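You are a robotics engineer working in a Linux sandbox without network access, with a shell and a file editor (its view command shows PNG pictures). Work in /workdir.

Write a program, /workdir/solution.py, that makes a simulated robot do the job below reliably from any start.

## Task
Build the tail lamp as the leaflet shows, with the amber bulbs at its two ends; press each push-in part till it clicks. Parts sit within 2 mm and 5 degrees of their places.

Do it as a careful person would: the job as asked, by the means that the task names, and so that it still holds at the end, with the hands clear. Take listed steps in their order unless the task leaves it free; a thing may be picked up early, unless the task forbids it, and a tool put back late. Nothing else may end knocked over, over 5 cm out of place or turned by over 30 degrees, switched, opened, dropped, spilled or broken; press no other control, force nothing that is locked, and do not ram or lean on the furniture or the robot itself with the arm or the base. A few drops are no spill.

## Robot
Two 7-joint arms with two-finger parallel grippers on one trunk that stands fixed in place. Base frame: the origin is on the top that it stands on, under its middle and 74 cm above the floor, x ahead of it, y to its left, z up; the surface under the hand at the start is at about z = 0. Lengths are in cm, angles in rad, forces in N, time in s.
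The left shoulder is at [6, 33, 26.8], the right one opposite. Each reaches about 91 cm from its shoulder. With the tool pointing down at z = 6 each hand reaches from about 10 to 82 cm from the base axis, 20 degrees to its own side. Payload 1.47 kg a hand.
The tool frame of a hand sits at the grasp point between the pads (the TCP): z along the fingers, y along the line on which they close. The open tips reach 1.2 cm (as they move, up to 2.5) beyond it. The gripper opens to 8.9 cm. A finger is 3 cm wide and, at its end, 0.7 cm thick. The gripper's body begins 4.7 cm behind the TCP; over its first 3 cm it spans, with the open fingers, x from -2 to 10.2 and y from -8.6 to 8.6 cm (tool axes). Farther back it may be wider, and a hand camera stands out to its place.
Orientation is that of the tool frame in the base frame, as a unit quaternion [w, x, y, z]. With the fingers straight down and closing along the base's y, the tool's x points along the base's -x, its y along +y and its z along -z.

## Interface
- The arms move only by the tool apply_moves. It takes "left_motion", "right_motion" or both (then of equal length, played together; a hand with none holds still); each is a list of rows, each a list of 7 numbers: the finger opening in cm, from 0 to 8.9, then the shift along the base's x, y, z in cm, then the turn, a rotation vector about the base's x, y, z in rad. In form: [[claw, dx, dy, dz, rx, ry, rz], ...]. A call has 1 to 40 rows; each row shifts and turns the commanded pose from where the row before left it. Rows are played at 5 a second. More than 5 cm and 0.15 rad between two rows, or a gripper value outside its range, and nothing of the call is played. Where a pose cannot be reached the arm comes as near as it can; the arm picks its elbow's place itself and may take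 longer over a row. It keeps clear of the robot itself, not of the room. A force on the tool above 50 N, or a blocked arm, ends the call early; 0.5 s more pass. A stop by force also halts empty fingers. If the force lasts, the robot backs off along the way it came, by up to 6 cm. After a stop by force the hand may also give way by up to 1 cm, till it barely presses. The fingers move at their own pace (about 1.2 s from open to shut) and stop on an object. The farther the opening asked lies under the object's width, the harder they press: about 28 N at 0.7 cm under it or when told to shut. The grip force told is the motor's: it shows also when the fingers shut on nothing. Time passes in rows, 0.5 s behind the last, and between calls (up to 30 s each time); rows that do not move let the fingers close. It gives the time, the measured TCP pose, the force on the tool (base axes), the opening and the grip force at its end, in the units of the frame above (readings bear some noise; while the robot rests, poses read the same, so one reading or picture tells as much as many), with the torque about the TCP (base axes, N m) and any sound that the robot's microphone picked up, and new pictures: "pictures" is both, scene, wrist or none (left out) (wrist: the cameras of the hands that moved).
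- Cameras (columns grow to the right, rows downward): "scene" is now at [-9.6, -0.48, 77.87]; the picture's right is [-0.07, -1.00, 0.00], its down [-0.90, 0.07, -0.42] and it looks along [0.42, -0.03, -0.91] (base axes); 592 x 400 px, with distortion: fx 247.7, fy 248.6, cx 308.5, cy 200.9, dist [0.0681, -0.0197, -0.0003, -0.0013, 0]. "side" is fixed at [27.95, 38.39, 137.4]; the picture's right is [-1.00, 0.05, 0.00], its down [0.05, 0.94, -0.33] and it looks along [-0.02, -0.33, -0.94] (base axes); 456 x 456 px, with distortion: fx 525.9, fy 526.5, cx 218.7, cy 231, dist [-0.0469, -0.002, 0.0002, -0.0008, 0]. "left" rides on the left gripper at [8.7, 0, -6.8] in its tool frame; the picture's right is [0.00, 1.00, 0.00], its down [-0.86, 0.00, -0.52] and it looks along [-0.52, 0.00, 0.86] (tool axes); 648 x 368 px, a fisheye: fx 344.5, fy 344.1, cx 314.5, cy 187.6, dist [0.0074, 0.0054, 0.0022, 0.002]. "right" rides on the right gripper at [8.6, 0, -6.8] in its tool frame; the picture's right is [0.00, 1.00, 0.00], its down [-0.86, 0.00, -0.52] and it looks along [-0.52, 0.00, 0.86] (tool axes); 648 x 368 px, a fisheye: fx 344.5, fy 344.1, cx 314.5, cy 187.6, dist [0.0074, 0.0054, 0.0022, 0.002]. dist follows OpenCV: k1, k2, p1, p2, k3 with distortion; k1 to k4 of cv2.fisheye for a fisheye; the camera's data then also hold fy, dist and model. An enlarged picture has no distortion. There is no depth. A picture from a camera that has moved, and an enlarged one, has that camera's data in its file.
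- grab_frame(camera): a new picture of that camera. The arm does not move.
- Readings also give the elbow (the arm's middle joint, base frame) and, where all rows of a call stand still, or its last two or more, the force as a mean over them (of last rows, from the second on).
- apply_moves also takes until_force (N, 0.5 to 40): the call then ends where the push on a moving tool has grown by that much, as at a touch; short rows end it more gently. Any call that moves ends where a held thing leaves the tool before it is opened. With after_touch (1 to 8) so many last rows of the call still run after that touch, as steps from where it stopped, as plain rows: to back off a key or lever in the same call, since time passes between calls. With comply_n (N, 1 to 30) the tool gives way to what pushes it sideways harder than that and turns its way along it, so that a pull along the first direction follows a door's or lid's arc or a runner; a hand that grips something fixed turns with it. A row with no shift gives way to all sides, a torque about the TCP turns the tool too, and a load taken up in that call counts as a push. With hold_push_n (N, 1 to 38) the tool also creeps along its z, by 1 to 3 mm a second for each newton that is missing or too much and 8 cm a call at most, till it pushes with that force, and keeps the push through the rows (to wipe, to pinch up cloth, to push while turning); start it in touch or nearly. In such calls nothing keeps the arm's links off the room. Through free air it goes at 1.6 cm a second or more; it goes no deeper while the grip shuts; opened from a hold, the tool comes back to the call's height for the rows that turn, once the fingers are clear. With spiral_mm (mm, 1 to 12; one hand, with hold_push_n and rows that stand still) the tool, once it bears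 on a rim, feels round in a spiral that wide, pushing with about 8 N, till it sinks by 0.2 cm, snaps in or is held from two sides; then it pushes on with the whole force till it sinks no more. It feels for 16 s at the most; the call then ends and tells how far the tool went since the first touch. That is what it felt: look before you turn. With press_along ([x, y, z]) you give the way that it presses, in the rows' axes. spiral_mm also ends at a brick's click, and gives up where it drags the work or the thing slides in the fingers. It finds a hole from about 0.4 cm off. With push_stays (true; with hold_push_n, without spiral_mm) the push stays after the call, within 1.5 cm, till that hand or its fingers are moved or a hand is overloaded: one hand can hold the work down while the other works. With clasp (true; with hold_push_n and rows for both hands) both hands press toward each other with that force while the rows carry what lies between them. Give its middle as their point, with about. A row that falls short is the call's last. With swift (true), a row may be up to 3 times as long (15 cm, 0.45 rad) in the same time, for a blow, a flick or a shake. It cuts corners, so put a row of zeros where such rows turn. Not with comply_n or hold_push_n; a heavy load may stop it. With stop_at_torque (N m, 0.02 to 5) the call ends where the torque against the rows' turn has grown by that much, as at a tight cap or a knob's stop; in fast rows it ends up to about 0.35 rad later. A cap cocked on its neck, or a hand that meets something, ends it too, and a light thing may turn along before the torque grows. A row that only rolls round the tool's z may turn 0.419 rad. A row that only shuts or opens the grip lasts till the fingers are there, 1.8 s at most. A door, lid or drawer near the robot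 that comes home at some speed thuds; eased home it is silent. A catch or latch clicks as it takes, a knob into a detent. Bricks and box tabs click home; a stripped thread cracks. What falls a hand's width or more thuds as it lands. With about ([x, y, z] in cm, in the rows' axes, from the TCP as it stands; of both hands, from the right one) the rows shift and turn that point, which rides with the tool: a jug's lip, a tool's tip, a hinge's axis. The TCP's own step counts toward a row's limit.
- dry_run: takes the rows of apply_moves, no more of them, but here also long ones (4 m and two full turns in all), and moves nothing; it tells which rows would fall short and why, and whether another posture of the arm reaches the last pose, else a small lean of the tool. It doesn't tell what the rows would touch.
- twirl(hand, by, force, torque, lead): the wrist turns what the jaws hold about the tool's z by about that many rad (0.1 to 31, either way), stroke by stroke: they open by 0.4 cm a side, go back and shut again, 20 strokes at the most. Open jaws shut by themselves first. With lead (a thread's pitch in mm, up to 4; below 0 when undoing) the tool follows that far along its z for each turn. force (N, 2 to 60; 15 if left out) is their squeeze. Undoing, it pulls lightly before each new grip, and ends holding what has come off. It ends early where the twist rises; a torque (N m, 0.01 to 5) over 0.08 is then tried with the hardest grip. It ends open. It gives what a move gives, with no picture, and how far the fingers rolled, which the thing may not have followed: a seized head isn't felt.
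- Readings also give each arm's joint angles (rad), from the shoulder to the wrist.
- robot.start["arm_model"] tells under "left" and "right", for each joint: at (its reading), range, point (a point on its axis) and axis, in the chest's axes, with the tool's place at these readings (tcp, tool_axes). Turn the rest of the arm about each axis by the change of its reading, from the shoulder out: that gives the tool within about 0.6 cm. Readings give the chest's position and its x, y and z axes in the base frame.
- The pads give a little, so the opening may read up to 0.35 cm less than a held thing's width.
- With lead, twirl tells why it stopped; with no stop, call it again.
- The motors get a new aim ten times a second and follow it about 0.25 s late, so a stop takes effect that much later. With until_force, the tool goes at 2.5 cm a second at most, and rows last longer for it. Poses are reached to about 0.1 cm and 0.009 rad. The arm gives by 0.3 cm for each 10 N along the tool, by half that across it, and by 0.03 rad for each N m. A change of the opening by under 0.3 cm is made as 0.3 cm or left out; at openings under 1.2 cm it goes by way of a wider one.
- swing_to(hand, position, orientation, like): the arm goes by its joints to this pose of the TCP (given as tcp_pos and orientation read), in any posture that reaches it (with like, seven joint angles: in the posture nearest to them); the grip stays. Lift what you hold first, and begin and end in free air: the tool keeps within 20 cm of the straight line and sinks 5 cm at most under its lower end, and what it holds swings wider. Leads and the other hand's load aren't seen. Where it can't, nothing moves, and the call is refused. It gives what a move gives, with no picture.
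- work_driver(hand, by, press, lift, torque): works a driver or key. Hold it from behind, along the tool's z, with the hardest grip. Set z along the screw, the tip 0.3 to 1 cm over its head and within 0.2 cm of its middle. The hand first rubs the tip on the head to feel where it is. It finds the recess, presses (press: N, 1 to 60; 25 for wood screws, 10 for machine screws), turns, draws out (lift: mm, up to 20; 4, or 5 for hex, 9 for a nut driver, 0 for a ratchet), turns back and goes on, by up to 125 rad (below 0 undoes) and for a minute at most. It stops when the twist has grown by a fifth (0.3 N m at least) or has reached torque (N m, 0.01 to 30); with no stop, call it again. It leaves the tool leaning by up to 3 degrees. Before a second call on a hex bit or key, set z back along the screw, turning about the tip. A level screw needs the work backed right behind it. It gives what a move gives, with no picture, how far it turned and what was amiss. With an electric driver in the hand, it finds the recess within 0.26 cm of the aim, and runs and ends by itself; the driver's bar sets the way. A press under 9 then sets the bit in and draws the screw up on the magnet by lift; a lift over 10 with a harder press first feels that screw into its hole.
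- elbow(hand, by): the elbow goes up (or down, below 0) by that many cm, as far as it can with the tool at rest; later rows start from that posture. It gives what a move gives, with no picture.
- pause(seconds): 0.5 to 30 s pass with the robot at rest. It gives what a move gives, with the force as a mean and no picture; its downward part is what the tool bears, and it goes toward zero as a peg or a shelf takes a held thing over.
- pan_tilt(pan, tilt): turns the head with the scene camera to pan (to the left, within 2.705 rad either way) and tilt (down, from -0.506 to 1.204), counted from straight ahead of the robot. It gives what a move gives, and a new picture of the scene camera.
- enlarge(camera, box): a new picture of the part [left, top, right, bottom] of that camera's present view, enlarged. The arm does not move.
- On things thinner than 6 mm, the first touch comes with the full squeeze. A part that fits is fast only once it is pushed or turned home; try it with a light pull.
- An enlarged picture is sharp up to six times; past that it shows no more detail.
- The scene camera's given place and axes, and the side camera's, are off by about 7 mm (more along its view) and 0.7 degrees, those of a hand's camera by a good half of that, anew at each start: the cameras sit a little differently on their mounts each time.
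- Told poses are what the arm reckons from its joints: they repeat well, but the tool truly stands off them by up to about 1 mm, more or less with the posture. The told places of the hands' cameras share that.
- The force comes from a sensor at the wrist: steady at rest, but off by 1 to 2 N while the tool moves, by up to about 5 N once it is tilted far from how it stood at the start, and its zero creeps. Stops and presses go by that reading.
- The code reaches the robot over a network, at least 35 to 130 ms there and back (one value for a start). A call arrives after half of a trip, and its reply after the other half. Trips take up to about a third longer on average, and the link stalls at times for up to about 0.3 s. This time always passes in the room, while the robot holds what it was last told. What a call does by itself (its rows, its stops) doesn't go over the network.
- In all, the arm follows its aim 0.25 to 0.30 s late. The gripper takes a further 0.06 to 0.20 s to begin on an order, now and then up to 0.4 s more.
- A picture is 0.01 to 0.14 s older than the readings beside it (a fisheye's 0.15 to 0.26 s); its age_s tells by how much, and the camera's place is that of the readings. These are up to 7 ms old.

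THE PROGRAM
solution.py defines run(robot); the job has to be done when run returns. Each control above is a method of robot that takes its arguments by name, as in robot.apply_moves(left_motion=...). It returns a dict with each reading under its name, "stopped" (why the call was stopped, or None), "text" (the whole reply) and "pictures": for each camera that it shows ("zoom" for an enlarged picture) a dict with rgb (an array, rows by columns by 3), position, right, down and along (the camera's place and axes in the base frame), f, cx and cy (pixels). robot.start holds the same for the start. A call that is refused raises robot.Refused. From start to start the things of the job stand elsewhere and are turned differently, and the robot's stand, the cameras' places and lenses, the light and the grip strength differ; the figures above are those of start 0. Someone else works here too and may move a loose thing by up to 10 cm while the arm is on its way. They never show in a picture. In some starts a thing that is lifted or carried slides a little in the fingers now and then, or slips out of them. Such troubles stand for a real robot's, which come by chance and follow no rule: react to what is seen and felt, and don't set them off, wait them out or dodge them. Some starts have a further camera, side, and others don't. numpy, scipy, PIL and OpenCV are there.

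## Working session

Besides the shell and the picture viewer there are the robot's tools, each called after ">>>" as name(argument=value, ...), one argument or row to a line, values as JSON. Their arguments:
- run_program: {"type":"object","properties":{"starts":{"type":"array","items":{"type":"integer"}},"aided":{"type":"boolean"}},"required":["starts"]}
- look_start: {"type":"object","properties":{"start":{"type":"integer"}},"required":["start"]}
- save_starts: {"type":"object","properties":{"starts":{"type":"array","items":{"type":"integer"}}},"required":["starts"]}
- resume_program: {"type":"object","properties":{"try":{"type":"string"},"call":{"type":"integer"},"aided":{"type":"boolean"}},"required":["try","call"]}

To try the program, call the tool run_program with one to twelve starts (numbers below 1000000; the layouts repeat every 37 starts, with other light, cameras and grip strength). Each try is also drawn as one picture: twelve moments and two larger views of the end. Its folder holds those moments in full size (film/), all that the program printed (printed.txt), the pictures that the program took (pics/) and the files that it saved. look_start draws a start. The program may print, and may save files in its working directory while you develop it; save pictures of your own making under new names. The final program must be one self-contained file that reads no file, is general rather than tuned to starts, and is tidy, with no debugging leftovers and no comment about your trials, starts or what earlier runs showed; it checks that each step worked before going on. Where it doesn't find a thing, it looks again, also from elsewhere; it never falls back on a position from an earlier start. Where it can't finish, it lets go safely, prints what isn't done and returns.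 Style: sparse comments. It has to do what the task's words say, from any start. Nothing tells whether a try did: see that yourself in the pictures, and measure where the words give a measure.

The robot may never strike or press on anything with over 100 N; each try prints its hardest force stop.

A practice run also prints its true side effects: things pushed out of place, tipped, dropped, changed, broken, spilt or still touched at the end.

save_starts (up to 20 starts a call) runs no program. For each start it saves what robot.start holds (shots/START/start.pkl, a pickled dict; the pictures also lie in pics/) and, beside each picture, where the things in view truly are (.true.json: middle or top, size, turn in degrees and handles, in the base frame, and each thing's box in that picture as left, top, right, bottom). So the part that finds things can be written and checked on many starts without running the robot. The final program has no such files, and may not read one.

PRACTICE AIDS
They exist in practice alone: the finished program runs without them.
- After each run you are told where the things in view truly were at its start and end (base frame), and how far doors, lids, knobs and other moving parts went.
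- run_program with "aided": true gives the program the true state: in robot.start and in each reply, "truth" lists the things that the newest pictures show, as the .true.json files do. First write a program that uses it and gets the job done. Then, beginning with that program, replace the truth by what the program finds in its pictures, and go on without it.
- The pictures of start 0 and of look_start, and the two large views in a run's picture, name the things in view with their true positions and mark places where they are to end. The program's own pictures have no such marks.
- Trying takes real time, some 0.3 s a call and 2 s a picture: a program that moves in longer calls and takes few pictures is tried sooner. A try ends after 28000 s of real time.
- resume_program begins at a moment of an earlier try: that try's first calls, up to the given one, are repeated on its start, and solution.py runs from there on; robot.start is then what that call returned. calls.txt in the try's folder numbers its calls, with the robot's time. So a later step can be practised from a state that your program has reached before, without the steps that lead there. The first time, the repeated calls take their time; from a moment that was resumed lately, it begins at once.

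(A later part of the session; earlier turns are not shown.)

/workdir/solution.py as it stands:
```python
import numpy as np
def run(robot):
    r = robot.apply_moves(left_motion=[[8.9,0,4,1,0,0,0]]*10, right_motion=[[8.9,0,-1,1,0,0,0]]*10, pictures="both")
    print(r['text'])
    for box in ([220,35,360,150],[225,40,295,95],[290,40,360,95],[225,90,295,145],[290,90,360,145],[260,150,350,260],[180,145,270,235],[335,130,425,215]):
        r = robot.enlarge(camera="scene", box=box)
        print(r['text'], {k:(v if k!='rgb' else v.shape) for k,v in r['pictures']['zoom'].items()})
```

View /workdir/pics/m.png

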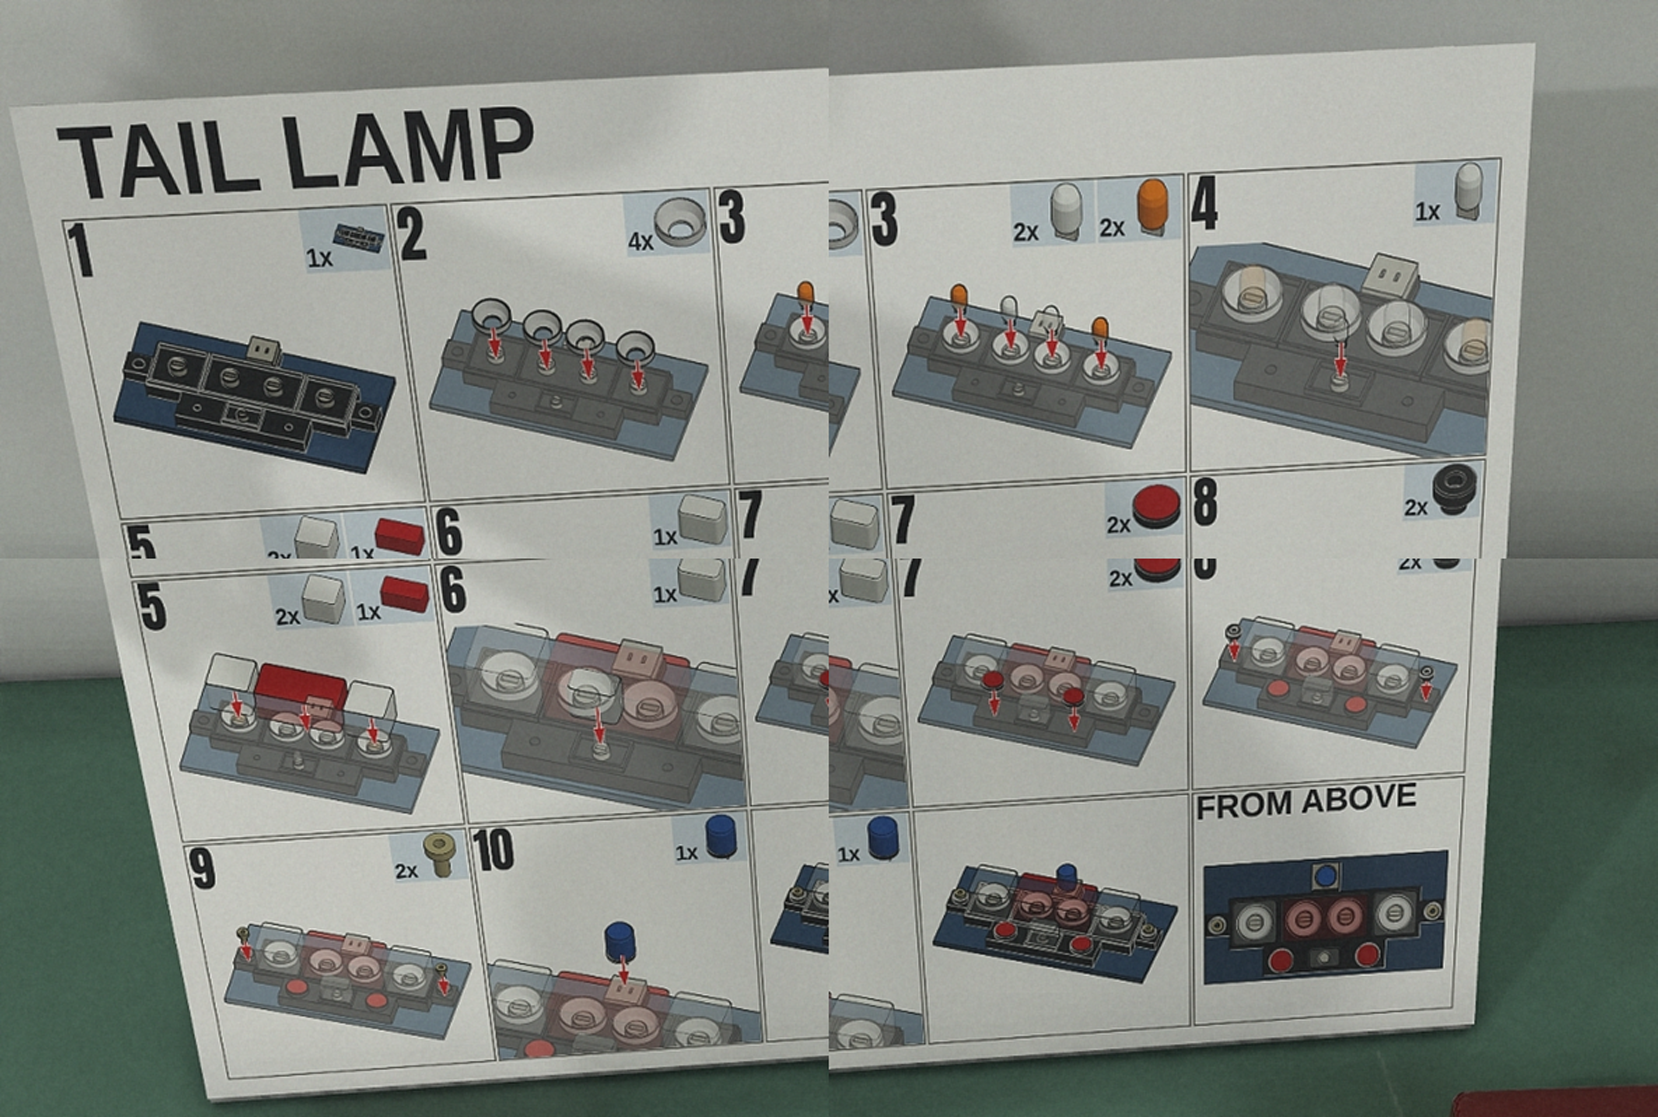

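View /workdir/pics/m2.png

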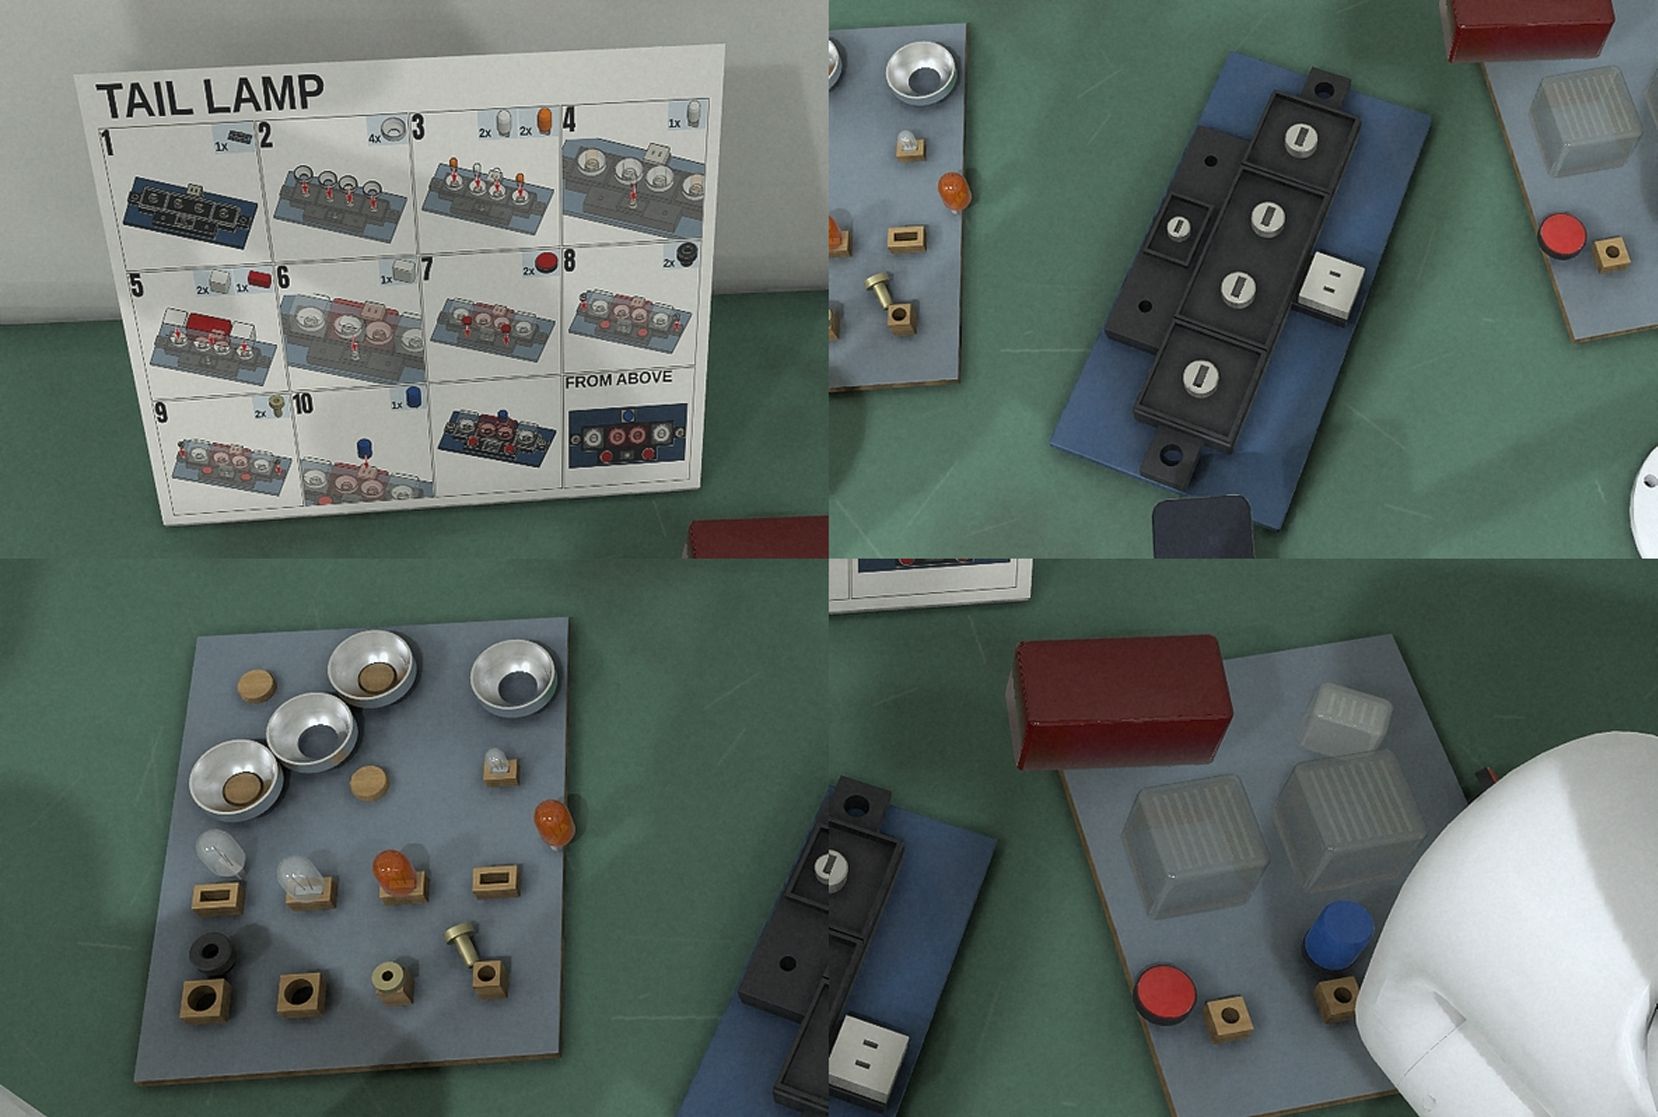

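```bash
cd /workdir; cat > truthsum.py <<'EOF'
import json,glob,sys,collections
D=collections.defaultdict(list)
for s in sorted(int(x.split('/')[-1]) for x in glob.glob('shots/*')):
    seen={}
    for f in glob.glob(f'shots/{s}/pics/*.true.json'):
        for t in json.load(open(f))['things']:
            seen[(t['name'],tuple(t['centre']))]=t
    for t in seen.values(): D[t['name']].append((s,t))
for n,l in D.items():
    print('==',n,len(l),set(tuple(t['size']) for s,t in l), set(k for s,t in l for k in t))
    c=collections.Counter((t['tilt'],tuple(t['foot_top_z'])) for s,t in l)
    print('   ',sorted(c.items()))
    xs=[t['centre'][0] for s,t in l];ys=[t['centre'][1] for s,t in l]
    print('    x',min(xs),max(xs),'y',min(ys),max(ys))
print([(s,t['centre'][:2],t['yaw']) for s,t in D['tail lamp housing']])
EOF
python3 truthsum.py
```

```text
== tail lamp housing 20 {(32.0, 15.6, 3.8)} {'size', 'centre', 'name', 'tilt', 'foot_top_z', 'yaw', 'box'}
    [((0, (0.0, 3.8)), 20)]
    x 24.6 40.5 y -9.3 8.4
== reflector cup 80 {(4.8, 4.8, 1.8)} {'size', 'centre', 'name', 'tilt', 'foot_top_z', 'yaw', 'box'}
    [((0, (0.9, 2.7)), 56), ((19, (-0.6, 3.3)), 1), ((19, (-0.5, 3.2)), 1), ((22, (-0.7, 3.5)), 1), ((22, (-0.6, 3.4)), 2), ((22, (-0.5, 3.3)), 1), ((22, (-0.5, 3.4)), 1), ((23, (-0.6, 3.5)), 1), ((24, (-0.7, 3.6)), 1), ((25, (-0.8, 3.7)), 2), ((25, (-0.6, 3.6)), 1), ((25, (-0.5, 3.5)), 1), ((26, (-0.8, 3.7)), 1), ((26, (-0.7, 3.6)), 1), ((26, (-0.7, 3.7)), 1), ((26, (-0.6, 3.6)), 1), ((26, (-0.5, 3.5)), 1), ((27, (-0.7, 3.7)), 1), ((28, (-0.7, 3.7)), 3), ((28, (-0.6, 3.6)), 1), ((29, (-0.6, 3.7)), 1)]
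    x 27.4 53.1 y 14.3 48.3
== steel collar 40 {(1.6, 1.6, 2.2)} {'size', 'centre', 'name', 'tilt', 'foot_top_z', 'yaw', 'box'}
    [((0, (0.0, 2.2)), 7), ((0, (0.9, 3.1)), 24), ((0, (1.1, 3.3)), 1), ((43, (-0.6, 2.6)), 1), ((43, (-0.4, 2.4)), 1), ((75, (0.1, 2.9)), 1), ((76, (-0.7, 2.0)), 3), ((76, (-0.4, 1.7)), 1), ((76, (0.3, 2.7)), 1)]
    x 17.9 52.6 y 9.3 48.0
== amber bulb 40 {(2.0, 2.0, 3.7)} {'size', 'centre', 'name', 'tilt', 'foot_top_z', 'yaw', 'box'}
    [((0, (0.0, 3.7)), 1), ((0, (0.9, 4.6)), 18), ((0, (1.1, 4.8)), 13), ((90, (-0.4, 2.3)), 1), ((90, (-0.4, 2.4)), 1), ((90, (-0.2, 2.1)), 2), ((90, (-0.2, 2.2)), 1), ((90, (0.0, 2.0)), 1), ((90, (0.7, 3.0)), 2)]
    x 20.1 40.9 y 9.7 37.3
== clear bulb 40 {(2.0, 2.0, 3.7)} {'size', 'centre', 'name', 'tilt', 'foot_top_z', 'yaw', 'box'}
    [((0, (0.0, 3.7)), 4), ((0, (0.9, 4.6)), 16), ((0, (1.1, 4.8)), 18), ((90, (0.5, 3.2)), 2)]
    x 25.7 36.9 y 23.7 47.9
== small plate bulb 20 {(1.1, 1.1, 2.4)} {'size', 'centre', 'name', 'tilt', 'foot_top_z', 'yaw', 'box'}
    [((0, (0.0, 2.4)), 1), ((0, (0.9, 3.3)), 12), ((0, (1.1, 3.5)), 6), ((90, (-0.2, 1.3)), 1)]
    x 30.7 46.3 y 13.7 30.5
== red lens 20 {(11.4, 5.8, 4.5)} {'size', 'centre', 'name', 'tilt', 'foot_top_z', 'yaw', 'box'}
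    [((0, (0.9, 5.4)), 12), ((7, (0.0, 5.7)), 1), ((8, (0.0, 5.8)), 1), ((8, (0.0, 6.1)), 2), ((9, (0.0, 6.0)), 2), ((9, (0.0, 6.2)), 1), ((16, (0.0, 6.0)), 1)]
    x 41.4 52.9 y -38.7 -15.3
== indicator lens 40 {(5.8, 5.8, 4.5)} {'size', 'centre', 'name', 'tilt', 'foot_top_z', 'yaw', 'box'}
    [((0, (0.9, 5.4)), 33), ((9, (0.0, 5.7)), 2), ((10, (0.0, 5.8)), 1), ((10, (0.0, 5.9)), 1), ((11, (0.0, 5.9)), 1), ((12, (0.0, 5.7)), 1), ((13, (0.0, 5.9)), 1)]
    x 18.0 47.8 y -48.0 -13.1
== small plate lens 20 {(4.2, 2.6, 3.2)} {'size', 'centre', 'name', 'tilt', 'foot_top_z', 'yaw', 'box'}
    [((0, (0.9, 4.1)), 14), ((18, (0.0, 4.3)), 2), ((90, (0.0, 2.6)), 4)]
    x 16.3 51.6 y -45.7 -16.2
[(0, [25.2, -4.4], 155.0), (1, [25.4, -5.7], 33.0), (2, [35.5, -0.9], 78.0), (3, [40.5, -6.0], -82.0), (4, [33.5, -4.1], 178.0), (5, [32.0, 5.7], 27.0), (6, [30.7, 8.4], 9.0), (7, [25.9, 1.3], 161.0), (8, [36.8, 4.1], -89.0), (9, [34.5, 4.0], -89.0), (10, [29.5, -4.9], -177.0), (11, [32.3, 4.3], -93.0), (12, [32.6, 0.2], -83.0), (13, [32.6, 7.4], 90.0), (14, [35.4, -9.3], -88.0), (15, [31.2, 7.6], -1.0), (16, [24.6, 3.6], 146.0), (17, [35.0, 7.1], 174.0), (18, [35.5, 2.2], -88.0), (19, [33.9, 0.7], 162.0)]
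```

View /workdir/runs/003_start0/film.png

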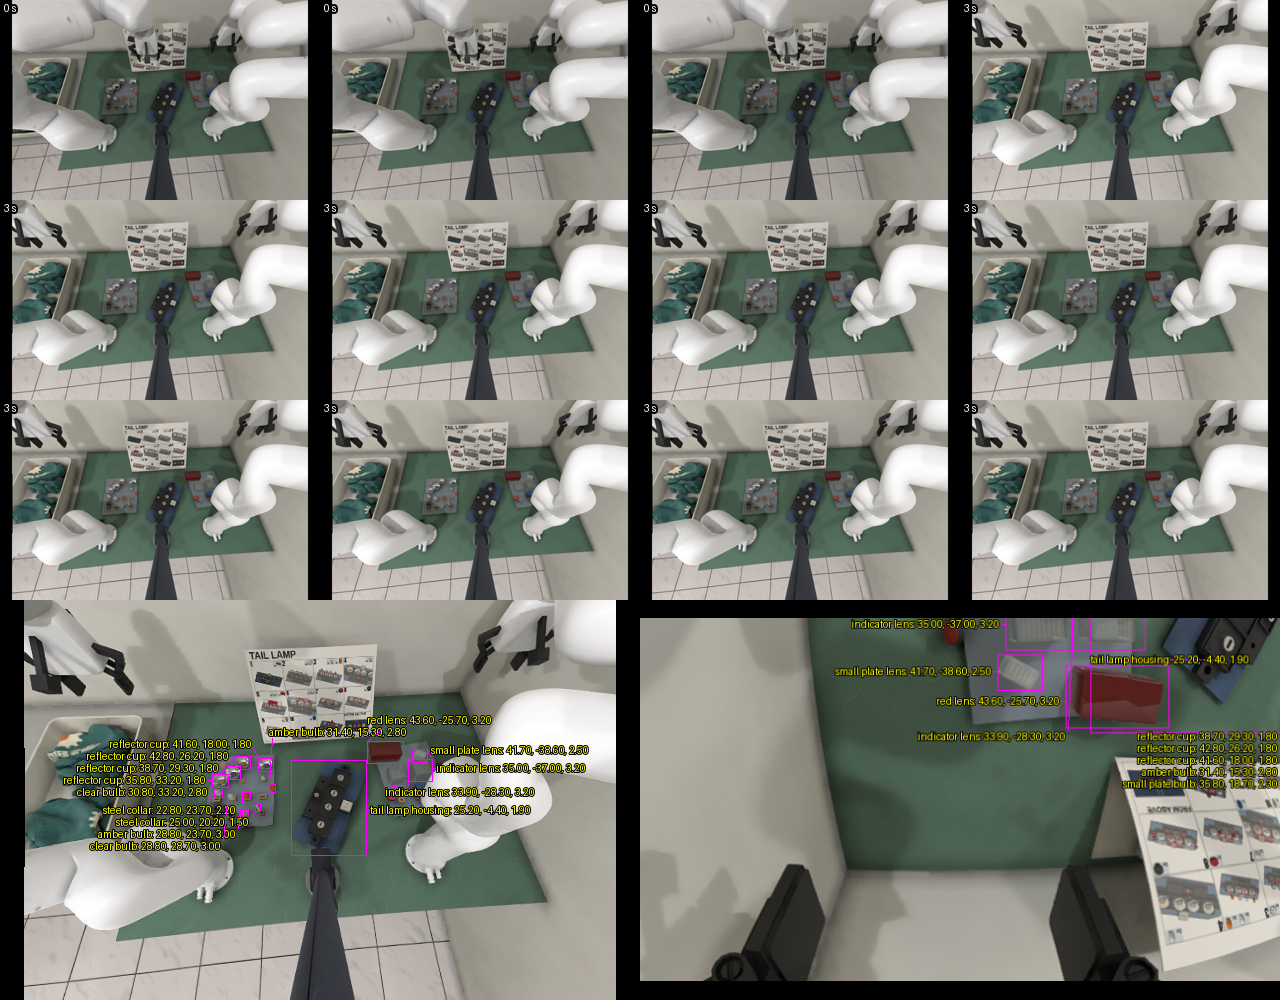

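```bash
cd /workdir; mkdir -p dev; cat > dev/explib.py <<'EOF'
import numpy as np, pickle, os, sys
from scipy.spatial.transform import Rotation as Rot
CAM_P=np.array([8.65,0,-6.8]); CAM_R=np.array([[0,1,0],[-.8556,0,-.5176],[-.5176,0,.8556]]).T
def Rz(a): return Rot.from_rotvec([0,0,a]).as_matrix()
def Ry(a): return Rot.from_rotvec([0,a,0]).as_matrix()
DOWN=np.diag([-1.,1,-1])
class X:
    def __init__(s,robot):
        s.r=robot; s.last=robot.start; s.log=[]; s.claw={h:robot.start[h+'_gripper_width'] for h in('left','right')}
        s.claw={h:min(8.9,v) for h,v in s.claw.items()}
    def pose(s,h):
        q=s.last[h+'_orientation']; return np.array(s.last[h+'_tcp_pos']),Rot.from_quat([*q[1:],q[0]]).as_matrix()
    def rows(s,h,p,R,claw,step=4.5,ang=.14):
        p0,R0=s.pose(h); d=np.array(p)-p0; w=Rot.from_matrix(R@R0.T).as_rotvec()
        n=int(max(1,np.ceil(np.linalg.norm(d)/step),np.ceil(np.linalg.norm(w)/ang)))
        return [[claw,*(d/n).tolist(),*(w/n).tolist()]]*n
    def raw(s,h,rows,**k):
        s.last=s.r.apply_moves(**{h+'_motion':rows},**k); s.claw[h]=rows[-1][0]
        return s.last
    def go(s,h,p,R=None,claw=None,step=4.5,hold=1,**k):
        if R is None: R=s.pose(h)[1]
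        c=s.claw[h] if claw is None else claw
        s.raw(h,s.rows(h,p,R,c,step)+[[c,0,0,0,0,0,0]]*hold,**k)
        p1,R1=s.pose(h)
        print('go',h,np.round(p,2),'err',np.round(p1-p,2),np.round(Rot.from_matrix(R1@R.T).as_rotvec(),3),s.last['stopped'],s.last[h+'_joint angles'],'w',s.last[h+'_gripper_width'],'F',s.last[h+'_force'])
        return s.last
    def look(s,h,target,dist,yaw,pitch):
        # pitch: camera axis from vertical
        R=Rz(yaw)@Ry(np.arcsin(.5176)-pitch)@DOWN
        c=np.array(target)-dist*(R@CAM_R[:,2])
        s.go(h,c-R@CAM_P,R,hold=2)
    def snap(s,h,tag,box=None):
        r=s.r.grab_frame(camera=h) if box is None else s.r.enlarge(camera=h,box=[float(b) for b in box])
        pic=r['pictures'][h if box is None else 'zoom']
        s.log.append(dict(tag=tag,cam=h,pic=pic,box=box,state={k:v for k,v in s.last.items() if k not in('pictures','arm_model')}))
        return pic
    def zoom(s,h,tag,z,c=(314.5,187.6)):
        w,hh=324/z,184/z
        return s.snap(h,tag,[c[0]-w,c[1]-hh,c[0]+w,c[1]+hh])
    def save(s): pickle.dump(s.log,open('log.pkl','wb'))
EOF
cat > dev/mk.sh <<'EOF'
#!/bin/bash
cat /workdir/dev/explib.py "$1" > /workdir/solution.py
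EOF
chmod +x dev/mk.sh
cat > dev/e1.py <<'EOF'
def run(robot):
    x=X(robot); print(os.getcwd(), sys.version, os.cpu_count(), os.path.exists('/workdir/dev'))
    T=robot.start['truth']; print(len(T), [t['name'] for t in (T if isinstance(T,list) else T['things'])])
    H=np.array([34.5,4,2.])
    x.go('right',[40,-40,28])
    try:
        for i,dy in enumerate((10,0,-10)):
            x.look('left',H+[0,dy,0],22,0,0.); x.snap('left','Htop%d'%i); x.zoom('left','Htopz%d'%i,2.2)
        for i,dy in enumerate((-10,0,10)):
            x.look('left',H+[0,dy,0],22,0,0.9); x.snap('left','Hob%d'%i); x.zoom('left','Hobz%d'%i,2.2)
        for i,t in enumerate(([42,28,2],[32,34,2],[32,24,2],[24,28,2])):
            x.look('left',t,24,0,0.95); x.snap('left','L%d'%i); x.zoom('left','Lz%d'%i,2.5)
        for i,t in enumerate(([45,-25,2],[32,-27,2],[32,-35,2],[22,-28,2])):
            x.look('right',t,26,0,0.85); x.snap('right','R%d'%i); x.zoom('right','Rz%d'%i,2.5)
    finally: x.save()
EOF
dev/mk.sh dev/e1.py
```

```text
(no output)
```

>>> run_program(
  starts=[9],
  aided=true,
)

```text
start 9: the program ran to its end; ended at 24 s after 43 calls; force stops 0; side effects: none; picture: runs/004_start9/film.png
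truly, at the start (base frame, cm): tail lamp housing middle [34.5, 4.0, 1.9], turned -89.0 degrees; reflector cup middle [45.8, 26.1, 1.8], turned 52.0 degrees; reflector cup middle [43.8, 33.4, 1.8], turned 3.0 degrees; reflector cup middle [34.9, 48.3, 1.4], turned 163.0 degrees; reflector cup middle [35.8, 36.2, 1.8], turned -90.0 degrees; steel collar middle [19.9, 24.7, 1.0], turned 7.0 degrees; steel collar middle [33.8, 31.5, 2.0], turned 19.0 degrees; amber bulb middle [26.6, 34.1, 2.8], turned -174.0 degrees; clear bulb middle [32.5, 42.4, 2.8], turned 147.0 degrees; clear bulb middle [25.8, 39.4, 2.8], turned -171.0 degrees; amber bulb middle [25.6, 28.9, 2.8], turned -50.0 degrees; small plate bulb middle [38.7, 24.4, 1.2], turned 29.0 degrees; red lens middle [47.4, -24.9, 3.0], turned 85.0 degrees; indicator lens middle [33.6, -19.6, 3.2], turned -93.0 degrees; indicator lens middle [19.6, -17.9, 3.2], turned -3.0 degrees; small plate lens middle [32.4, -36.3, 2.5], turned 10.0 degrees
truly, at the end (base frame, cm): tail lamp housing middle [34.5, 4.0, 1.9], turned -89.0 degrees; reflector cup middle [45.8, 26.1, 1.8], turned 52.0 degrees; reflector cup middle [43.8, 33.4, 1.8], turned 3.0 degrees; reflector cup middle [34.9, 48.3, 1.4], turned 163.0 degrees; reflector cup middle [35.8, 36.2, 1.8], turned -90.0 degrees; steel collar middle [19.9, 24.7, 1.0], turned 7.0 degrees; steel collar middle [33.8, 31.5, 2.0], turned 19.0 degrees; amber bulb middle [26.6, 34.1, 2.8], turned -174.0 degrees; clear bulb middle [32.5, 42.4, 2.8], turned 147.0 degrees; clear bulb middle [25.8, 39.4, 2.8], turned -171.0 degrees; amber bulb middle [25.6, 28.9, 2.8], turned -50.0 degrees; small plate bulb middle [38.7, 24.4, 1.2], turned 29.0 degrees; red lens middle [47.4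, -24.9, 3.0], turned 85.0 degrees; indicator lens middle [33.6, -19.6, 3.2], turned -93.0 degrees; indicator lens middle [19.6, -17.9, 3.2], turned -3.0 degrees; small plate lens middle [32.4, -36.3, 2.5], turned 10.0 degrees
07 -0.08 -0.05] [-0.001  0.003 -0.004] None [0.948, 0.377, -0.415, 1.855, 0.412, 1.454, -2.782] w 8.88 F [0.2, 0.4, -0.1]
go left [38.38 -6.   13.7 ] err [0.03 0.02 0.12] [-0.001  0.003 -0.004] None [0.956, 0.562, -0.309, 1.562, 0.485, 1.517, -2.635] w 8.88 F [0.0, 0.4, -0.2]
go left [27.74 -6.   12.32] err [-0.01  0.04  0.01] [-0.002  0.     0.002] None [1.445, 0.01, -0.276, 2.407, -0.55, 0.653, -1.543] w 8.88 F [0.0, 0.3, -0.2]
go left [27.74  4.   12.32] err [-0.02 -0.01  0.03] [-0.002  0.     0.002] None [1.426, -0.302, -0.393, 2.707, -0.728, 0.658, -1.527] w 8.88 F [0.0, 0.0, -0.2]
go left [27.74 14.   12.32] err [ 0.01  0.01 -0.03] [0.004 0.    0.001] None [1.26, -0.703, -0.468, 2.971, -0.871, 0.773, -1.656] w 8.88 F [-0.1, -0.2, -0.2]
go left [33.11 28.   13.13] err [-0.01  0.01 -0.06] [-0.002 -0.001 -0.002] None [0.782, -1.124, -0.787, 3.101, -1.129, 0.878, -2.204] w 8.88 F [-0.1, -0.1, -0.2]
go left [23.11 34.   13.13] err [ 7.27 -4.37  0.  ] [-0.004 -0.005  0.001] None [1.061, -1.967, -1.084, 3.164, -1.44, 1.74, -2.157] w 8.88 F [-0.1, 0.2, 0.0]
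go left [23.11 24.   13.13] err [6.59 5.   0.13] [-0.003  0.005  0.004] None [1.152, -2.018, -1.052, 3.161, -1.424, 1.827, -2.098] w 8.88 F [0.1, 0.2, -0.1]
go left [15.11 28.   13.13] err [14.4   1.01  0.25] [-0.     0.005  0.002] None [1.152, -2.023, -1.038, 3.164, -1.408, 1.829, -2.098] w 8.88 F [0.0, 0.1, -0.2]
go right [ 35.76 -25.    15.28] err [ 6.8   5.14 11.9 ] [-0.015  0.276  0.008] stopped in row 2 (right hand): the arm was blocked; the commanded pose is now the measured one [1.295, -0.475, -0.791, 2.225, -0.375, 1.267, -2.477] w 8.88 F [-0.2, 0.0, 0.3]
go right [ 22.76 -27.    15.28] err [19.8   7.12 11.94] [-0.02   0.274  0.009] stopped in row 2 (right hand): the arm was blocked (forearm on something outside); the commanded pose is now the measured one [1.293, -0.475, -0.789, 2.225, -0.379, 1.267, -2.478] w 8.88 F [-0.5, -0.1, 0.0]
go right [ 22.76 -35.    15.28] err [19.66 15.2  11.82] [-0.025  0.274  0.014] stopped in row 2 (right hand): the arm was blocked (forearm on something outside); the commanded pose is now the measured one [1.293, -0.476, -0.784, 2.231, -0.382, 1.267, -2.477] w 8.88 F [-0.8, -0.1, 0.5]
go right [ 12.76 -28.    15.28] err [29.41  8.26 11.73] [-0.031  0.274  0.016] stopped in row 2 (right hand): the arm was blocked (forearm on something outside); the commanded pose is now the measured one [1.29, -0.478, -0.775, 2.238, -0.387, 1.269, -2.471] w 8.88 F [-0.4, -0.2, 0.4]
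```

```bash
cd /workdir; cat runs/004*/printed.txt; ls runs/004*
```

```text
/workdir/runs/004_start9 3.13.15 (main, Aug  5 2026, 12:25:43) [GCC 15.3.0] 2 True
16 ['tail lamp housing', 'reflector cup', 'reflector cup', 'reflector cup', 'reflector cup', 'steel collar', 'steel collar', 'amber bulb', 'clear bulb', 'clear bulb', 'amber bulb', 'small plate bulb', 'red lens', 'indicator lens', 'indicator lens', 'small plate lens']
go right [ 40 -40  28] err [ 2.99 20.47  0.24] [-0.008 -0.008  0.006] stopped in row 3 (right hand): the arm was blocked (forearm on something outside); the commanded pose is now the measured one [1.318, -0.443, -0.812, 2.166, -0.339, 1.306, -2.499] w 8.88 F [-0.4, 0.0, 0.1]
go left [38.38 14.   13.7 ] err [ 0.02 -0.02 -0.04] [-0.001 -0.006  0.004] None [0.855, 0.223, -0.478, 2.059, 0.293, 1.407, -2.902] w 8.88 F [0.0, 0.2, -0.2]
go left [38.38  4.   13.7 ] err [-0.07 -0.08 -0.05] [-0.001  0.003 -0.004] None [0.948, 0.377, -0.415, 1.855, 0.412, 1.454, -2.782] w 8.88 F [0.2, 0.4, -0.1]
go left [38.38 -6.   13.7 ] err [0.03 0.02 0.12] [-0.001  0.003 -0.004] None [0.956, 0.562, -0.309, 1.562, 0.485, 1.517, -2.635] w 8.88 F [0.0, 0.4, -0.2]
go left [27.74 -6.   12.32] err [-0.01  0.04  0.01] [-0.002  0.     0.002] None [1.445, 0.01, -0.276, 2.407, -0.55, 0.653, -1.543] w 8.88 F [0.0, 0.3, -0.2]
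go left [27.74  4.   12.32] err [-0.02 -0.01  0.03] [-0.002  0.     0.002] None [1.426, -0.302, -0.393, 2.707, -0.728, 0.658, -1.527] w 8.88 F [0.0, 0.0, -0.2]
go left [27.74 14.   12.32] err [ 0.01  0.01 -0.03] [0.004 0.    0.001] None [1.26, -0.703, -0.468, 2.971, -0.871, 0.773, -1.656] w 8.88 F [-0.1, -0.2, -0.2]
go left [33.11 28.   13.13] err [-0.01  0.01 -0.06] [-0.002 -0.001 -0.002] None [0.782, -1.124, -0.787, 3.101, -1.129, 0.878, -2.204] w 8.88 F [-0.1, -0.1, -0.2]
go left [23.11 34.   13.13] err [ 7.27 -4.37  0.  ] [-0.004 -0.005  0.001] None [1.061, -1.967, -1.084, 3.164, -1.44, 1.74, -2.157] w 8.88 F [-0.1, 0.2, 0.0]
go left [23.11 24.   13.13] err [6.59 5.   0.13] [-0.003  0.005  0.004] None [1.152, -2.018, -1.052, 3.161, -1.424, 1.827, -2.098] w 8.88 F [0.1, 0.2, -0.1]
go left [15.11 28.   13.13] err [14.4   1.01  0.25] [-0.     0.005  0.002] None [1.152, -2.023, -1.038, 3.164, -1.408, 1.829, -2.098] w 8.88 F [0.0, 0.1, -0.2]
go right [ 35.76 -25.    15.28] err [ 6.8   5.14 11.9 ] [-0.015  0.276  0.008] stopped in row 2 (right hand): the arm was blocked; the commanded pose is now the measured one [1.295, -0.475, -0.791, 2.225, -0.375, 1.267, -2.477] w 8.88 F [-0.2, 0.0, 0.3]
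go right [ 22.76 -27.    15.28] err [19.8   7.12 11.94] [-0.02   0.274  0.009] stopped in row 2 (right hand): the arm was blocked (forearm on something outside); the commanded pose is now the measured one [1.293, -0.475, -0.789, 2.225, -0.379, 1.267, -2.478] w 8.88 F [-0.5, -0.1, 0.0]
go right [ 22.76 -35.    15.28] err [19.66 15.2  11.82] [-0.025  0.274  0.014] stopped in row 2 (right hand): the arm was blocked (forearm on something outside); the commanded pose is now the measured one [1.293, -0.476, -0.784, 2.231, -0.382, 1.267, -2.477] w 8.88 F [-0.8, -0.1, 0.5]
go right [ 12.76 -28.    15.28] err [29.41  8.26 11.73] [-0.031  0.274  0.016] stopped in row 2 (right hand): the arm was blocked (forearm on something outside); the commanded pose is now the measured one [1.29, -0.478, -0.775, 2.238, -0.387, 1.269, -2.471] w 8.88 F [-0.4, -0.2, 0.4]
calls.txt
film
film.png
log.pkl
pics
printed.txt
solution.py
```

```bash
cd /workdir; cat > dev/mont.py <<'EOF'
import sys,pickle,cv2,numpy as np
def mont(ims,cols,out,scale=1.0,labels=None):
    h=max(i.shape[0] for i in ims);w=max(i.shape[1] for i in ims)
    rows=(len(ims)+cols-1)//cols
    g=np.zeros((rows*h,cols*w,3),np.uint8)
    for k,i in enumerate(ims):
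        if i.ndim==2: i=np.dstack([i]*3)
        y,x=k//cols*h,k%cols*w
        g[y:y+i.shape[0],x:x+i.shape[1]]=i
        if labels: cv2.putText(g,str(labels[k]),(x+3,y+14),0,.5,(255,255,0),1)
    if scale!=1: g=cv2.resize(g,None,fx=scale,fy=scale,interpolation=cv2.INTER_AREA if scale<1 else cv2.INTER_CUBIC)
    cv2.imwrite(out,g[...,::-1])
if __name__=='__main__':
    import re
    L=pickle.load(open(sys.argv[1]+'/log.pkl','rb'))
    L=[l for l in L if re.fullmatch(sys.argv[2],l['tag'])]
    gm=float(sys.argv[5]) if len(sys.argv)>5 else 1
    mont([(255*(l['pic']['rgb']/255.)**gm).astype(np.uint8) for l in L],int(sys.argv[3]),'/workdir/pics/m.png',float(sys.argv[4]) if len(sys.argv)>4 else 1,[l['tag'] for l in L])
EOF
python3 dev/mont.py runs/004_start9 'H.*z.' 3 1 0.7; python3 -c "
import pickle
L=pickle.load(open('runs/004_start9/log.pkl','rb'))
print(L[-1]['state']['right_elbow'])
for s in range(20):
    d=pickle.load(open(f'shots/{s}/start.pkl','rb'))
    print(s,d['left_joint angles'],d['right_joint angles'],d['right_elbow'],'side' in d['pictures'],d['pictures']['left']['rgb'].shape,d['pictures']['left']['f'],d['pictures']['left'].get('model'),d['pictures']['scene']['f'])
"
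```

```text
[6.7, -43.81, 54.5]
0 [0.703, -0.127, 0.017, 2.033, 0.002, 1.234, -2.421] [-0.997, -0.412, 0.768, 2.239, 0.3, 1.222, 2.765] [4.61, -24.09, 55.2] True (368, 648, 3) 344.5 fisheye 247.7
1 [0.457, 0.119, 0.227, 1.689, -0.028, 1.335, -2.452] [-0.972, -0.576, 0.688, 2.253, 0.361, 1.367, 2.697] [1.71, -20.81, 53.6] True (368, 648, 3) 344.5 fisheye 267.4
2 [0.703, -0.164, -0.218, 2.094, -0.037, 1.208, -2.639] [1.189, -0.634, -0.824, 2.297, -0.463, 1.335, -2.552] [4.22, -47.91, 52.48] True (368, 648, 3) 344.5 fisheye 219.3
3 [0.312, 0.014, 0.171, 1.916, -0.002, 1.211, -2.656] [1.22, -0.955, -0.672, 2.272, -0.538, 1.686, -2.419] [1.72, -54.41, 47.12] True (368, 648, 3) 344.5 fisheye 289.0
4 [1.066, -0.412, -0.4, 2.138, -0.161, 1.389, -2.414] [1.337, -0.459, -1.049, 2.185, -0.419, 1.229, -2.655] [8.0, -44.38, 54.19] True (368, 648, 3) 344.5 fisheye 243.9
5 [1.079, -0.55, -0.431, 2.206, -0.222, 1.449, -2.407] [1.454, -0.365, -0.918, 2.19, -0.311, 1.196, -2.456] [9.3, -40.92, 55.31] True (368, 648, 3) 344.5 fisheye 245.9
6 [0.613, -0.485, -0.279, 2.161, -0.129, 1.45, -2.763] [1.079, -0.501, -0.429, 2.211, -0.204, 1.395, -2.409] [3.2, -42.8, 54.8] True (368, 648, 3) 344.5 fisheye 271.3
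7 [0.78, -0.302, -0.138, 2.138, -0.042, 1.302, -2.482] [1.408, -0.522, -0.845, 2.15, -0.389, 1.372, -2.424] [7.99, -45.11, 53.9] True (368, 648, 3) 344.5 fisheye 302.9
8 [1.318, -0.696, -0.782, 2.236, -0.473, 1.454, -2.416] [0.791, -0.279, -0.133, 2.009, -0.037, 1.41, -2.473] [4.31, -35.69, 56.42] True (368, 648, 3) 344.5 fisheye 298.4
9 [0.932, -0.208, -0.433, 2.051, -0.089, 1.281, -2.608] [1.447, -0.389, -0.883, 2.115, -0.311, 1.295, -2.452] [9.0, -41.5, 55.19] True (368, 648, 3) 344.5 fisheye 258.7
10 [0.707, -0.14, 0.012, 1.929, 0.002, 1.354, -2.423] [1.237, -0.841, -0.705, 2.257, -0.506, 1.587, -2.428] [2.89, -52.31, 49.31] True (368, 648, 3) 344.5 fisheye 267.5
11 [0.689, -0.227, -0.239, 2.142, -0.056, 1.222, -2.665] [1.454, -0.284, -0.887, 2.065, -0.23, 1.267, -2.482] [9.52, -38.5, 55.89] True (368, 648, 3) 344.5 fisheye 298.2
12 [1.063, -0.387, -0.384, 2.044, -0.143, 1.461, -2.419] [1.353, -0.634, -0.782, 2.152, -0.436, 1.48, -2.421] [6.49, -47.79, 52.61] True (368, 648, 3) 344.5 fisheye 223.2
13 [0.667, -0.365, -0.281, 2.199, -0.103, 1.295, -2.709] [1.056, -0.417, -0.579, 2.119, -0.229, 1.382, -2.581] [4.61, -41.3, 55.41] True (368, 648, 3) 344.5 fisheye 251.1
14 [0.084, 0.384, 0.586, 1.4, -0.213, 1.419, -2.475] [-1.066, -0.518, 0.616, 2.135, 0.293, 1.449, 2.59] [3.38, -22.1, 54.38] True (368, 648, 3) 344.5 fisheye 274.1
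15 [-0.932, -0.255, 0.745, 2.108, 0.182, 1.227, 2.876] [0.625, -0.15, 0.082, 2.019, 0.012, 1.274, -2.44] [6.42, -32.2, 56.61] True (368, 648, 3) 344.5 fisheye 263.3
16 [0.688, -0.229, -0.241, 2.155, -0.058, 1.208, -2.665] [0.951, -0.463, -0.522, 2.194, -0.229, 1.361, -2.618] [2.9, -41.91, 55.11] True (368, 648, 3) 344.5 fisheye 269.5
17 [0.946, -0.654, -0.353, 2.225, -0.213, 1.541, -2.473] [1.03, -0.482, -0.38, 2.133, -0.175, 1.463, -2.435] [2.91, -41.89, 55.0] True (368, 648, 3) 344.5 fisheye 230.3
18 [0.672, -0.323, -0.271, 2.204, -0.089, 1.25, -2.698] [1.365, -0.618, -0.794, 2.15, -0.429, 1.466, -2.419] [6.79, -47.39, 52.79] True (368, 648, 3) 344.5 fisheye 250.3
19 [0.735, -0.244, -0.07, 2.021, -0.017, 1.363, -2.471] [1.087, -0.639, -0.642, 2.264, -0.37, 1.424, -2.538] [2.2, -46.89, 52.8] True (368, 648, 3) 344.5 fisheye 278.6
```

View /workdir/pics/m.png

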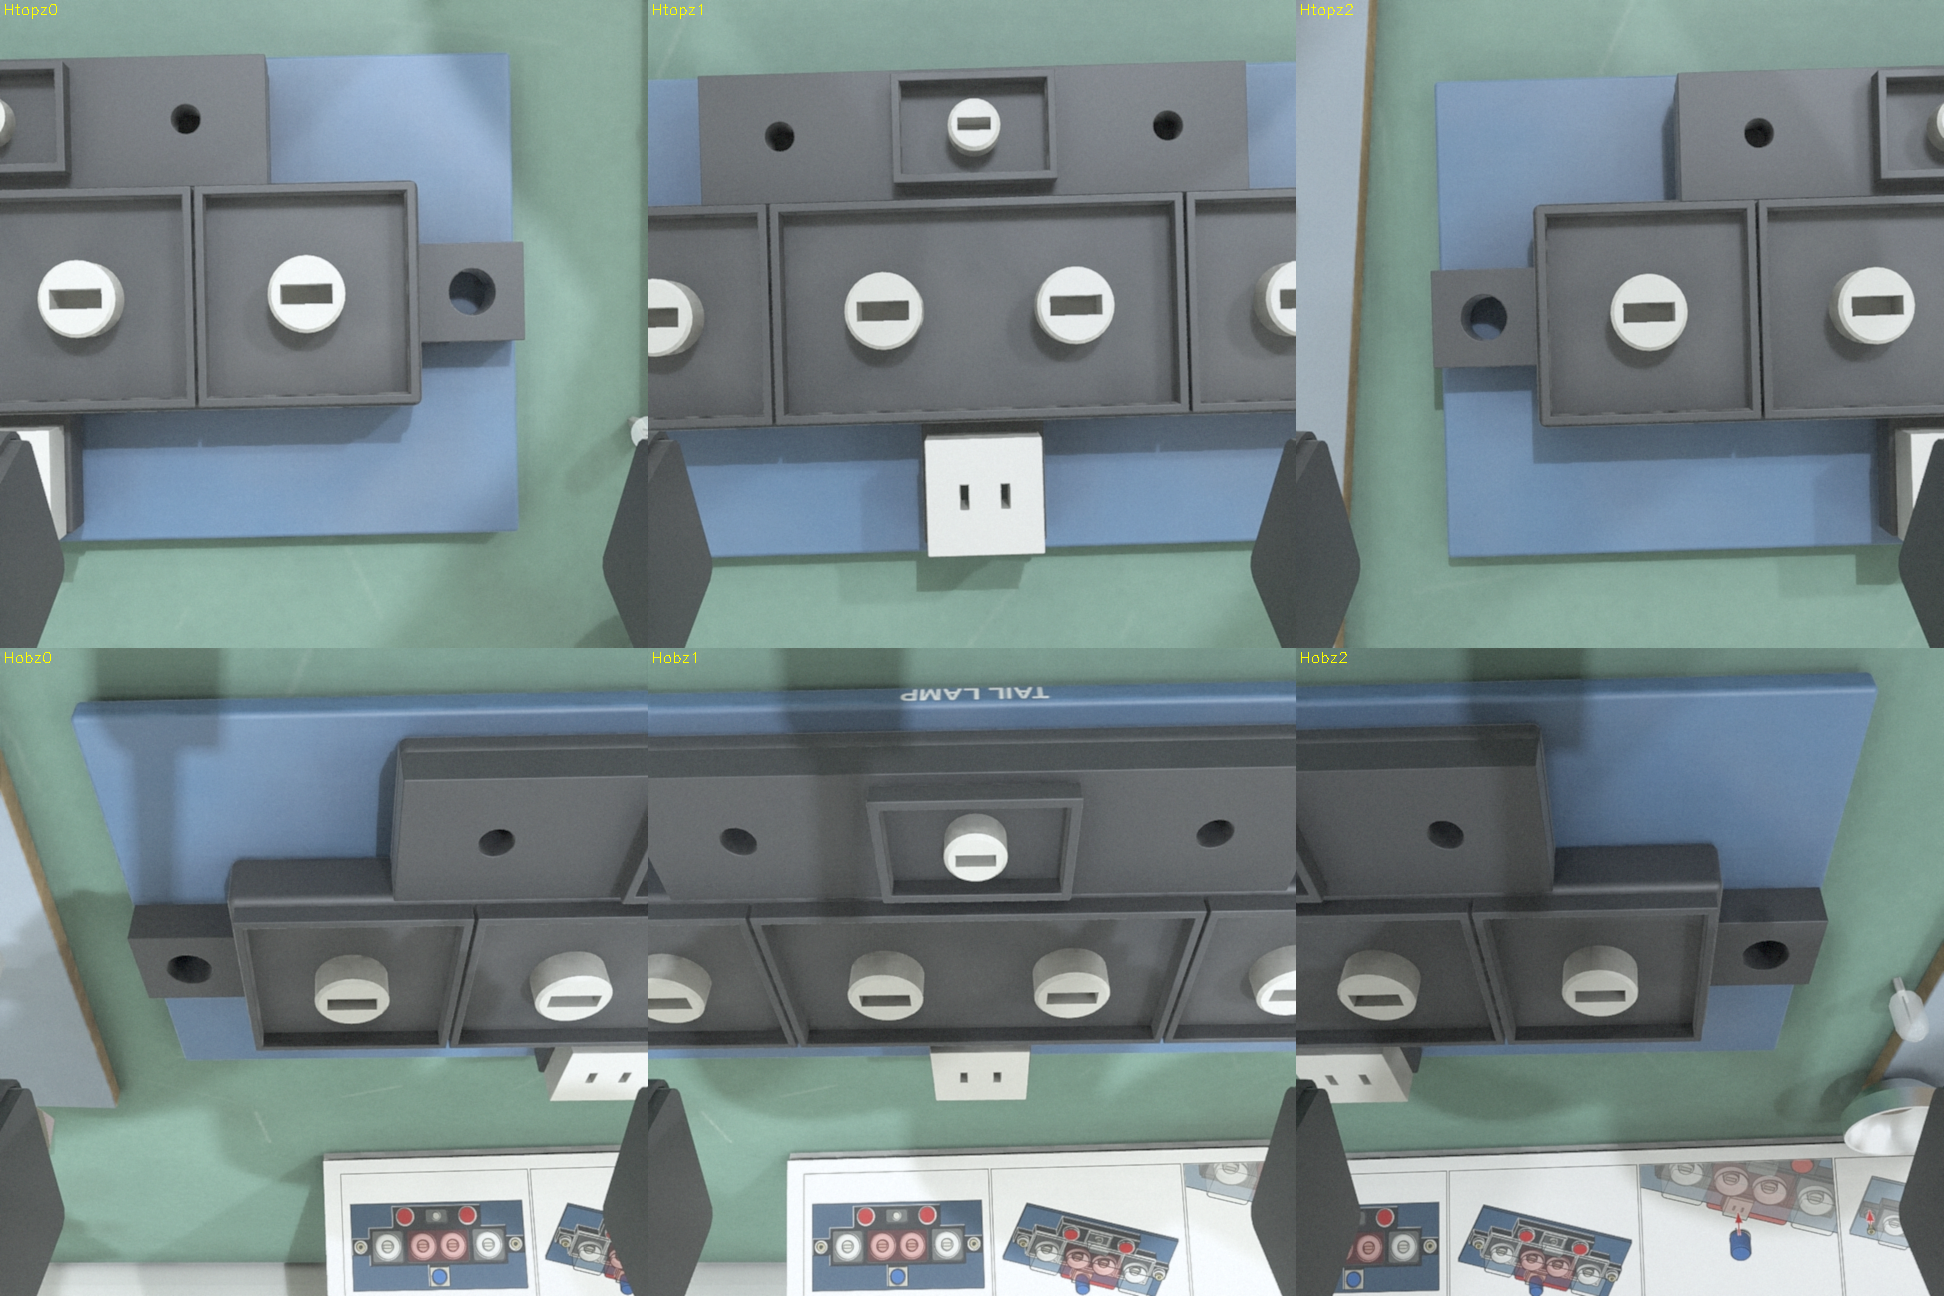

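```bash
cd /workdir; python3 dev/mont.py runs/004_start9 'Lz[012]' 3 1 0.8; python3 - <<'EOF'
import cv2,glob
fs=sorted(glob.glob('/workdir/runs/004_start9/film/*.png'))
a=cv2.imread(fs[-1]);b=cv2.imread('/workdir/runs/004_start9/pics/000_side.png')
print(a.shape,b.shape)
import sys; sys.path.insert(0,'/workdir/dev')
from mont import mont
mont([a[...,::-1],b[...,::-1],cv2.imread('/workdir/shots/3/pics/000_side.png')[...,::-1]],3,'/workdir/pics/m2.png')
EOF
```

```text
(400, 640, 3) (456, 456, 3)
```

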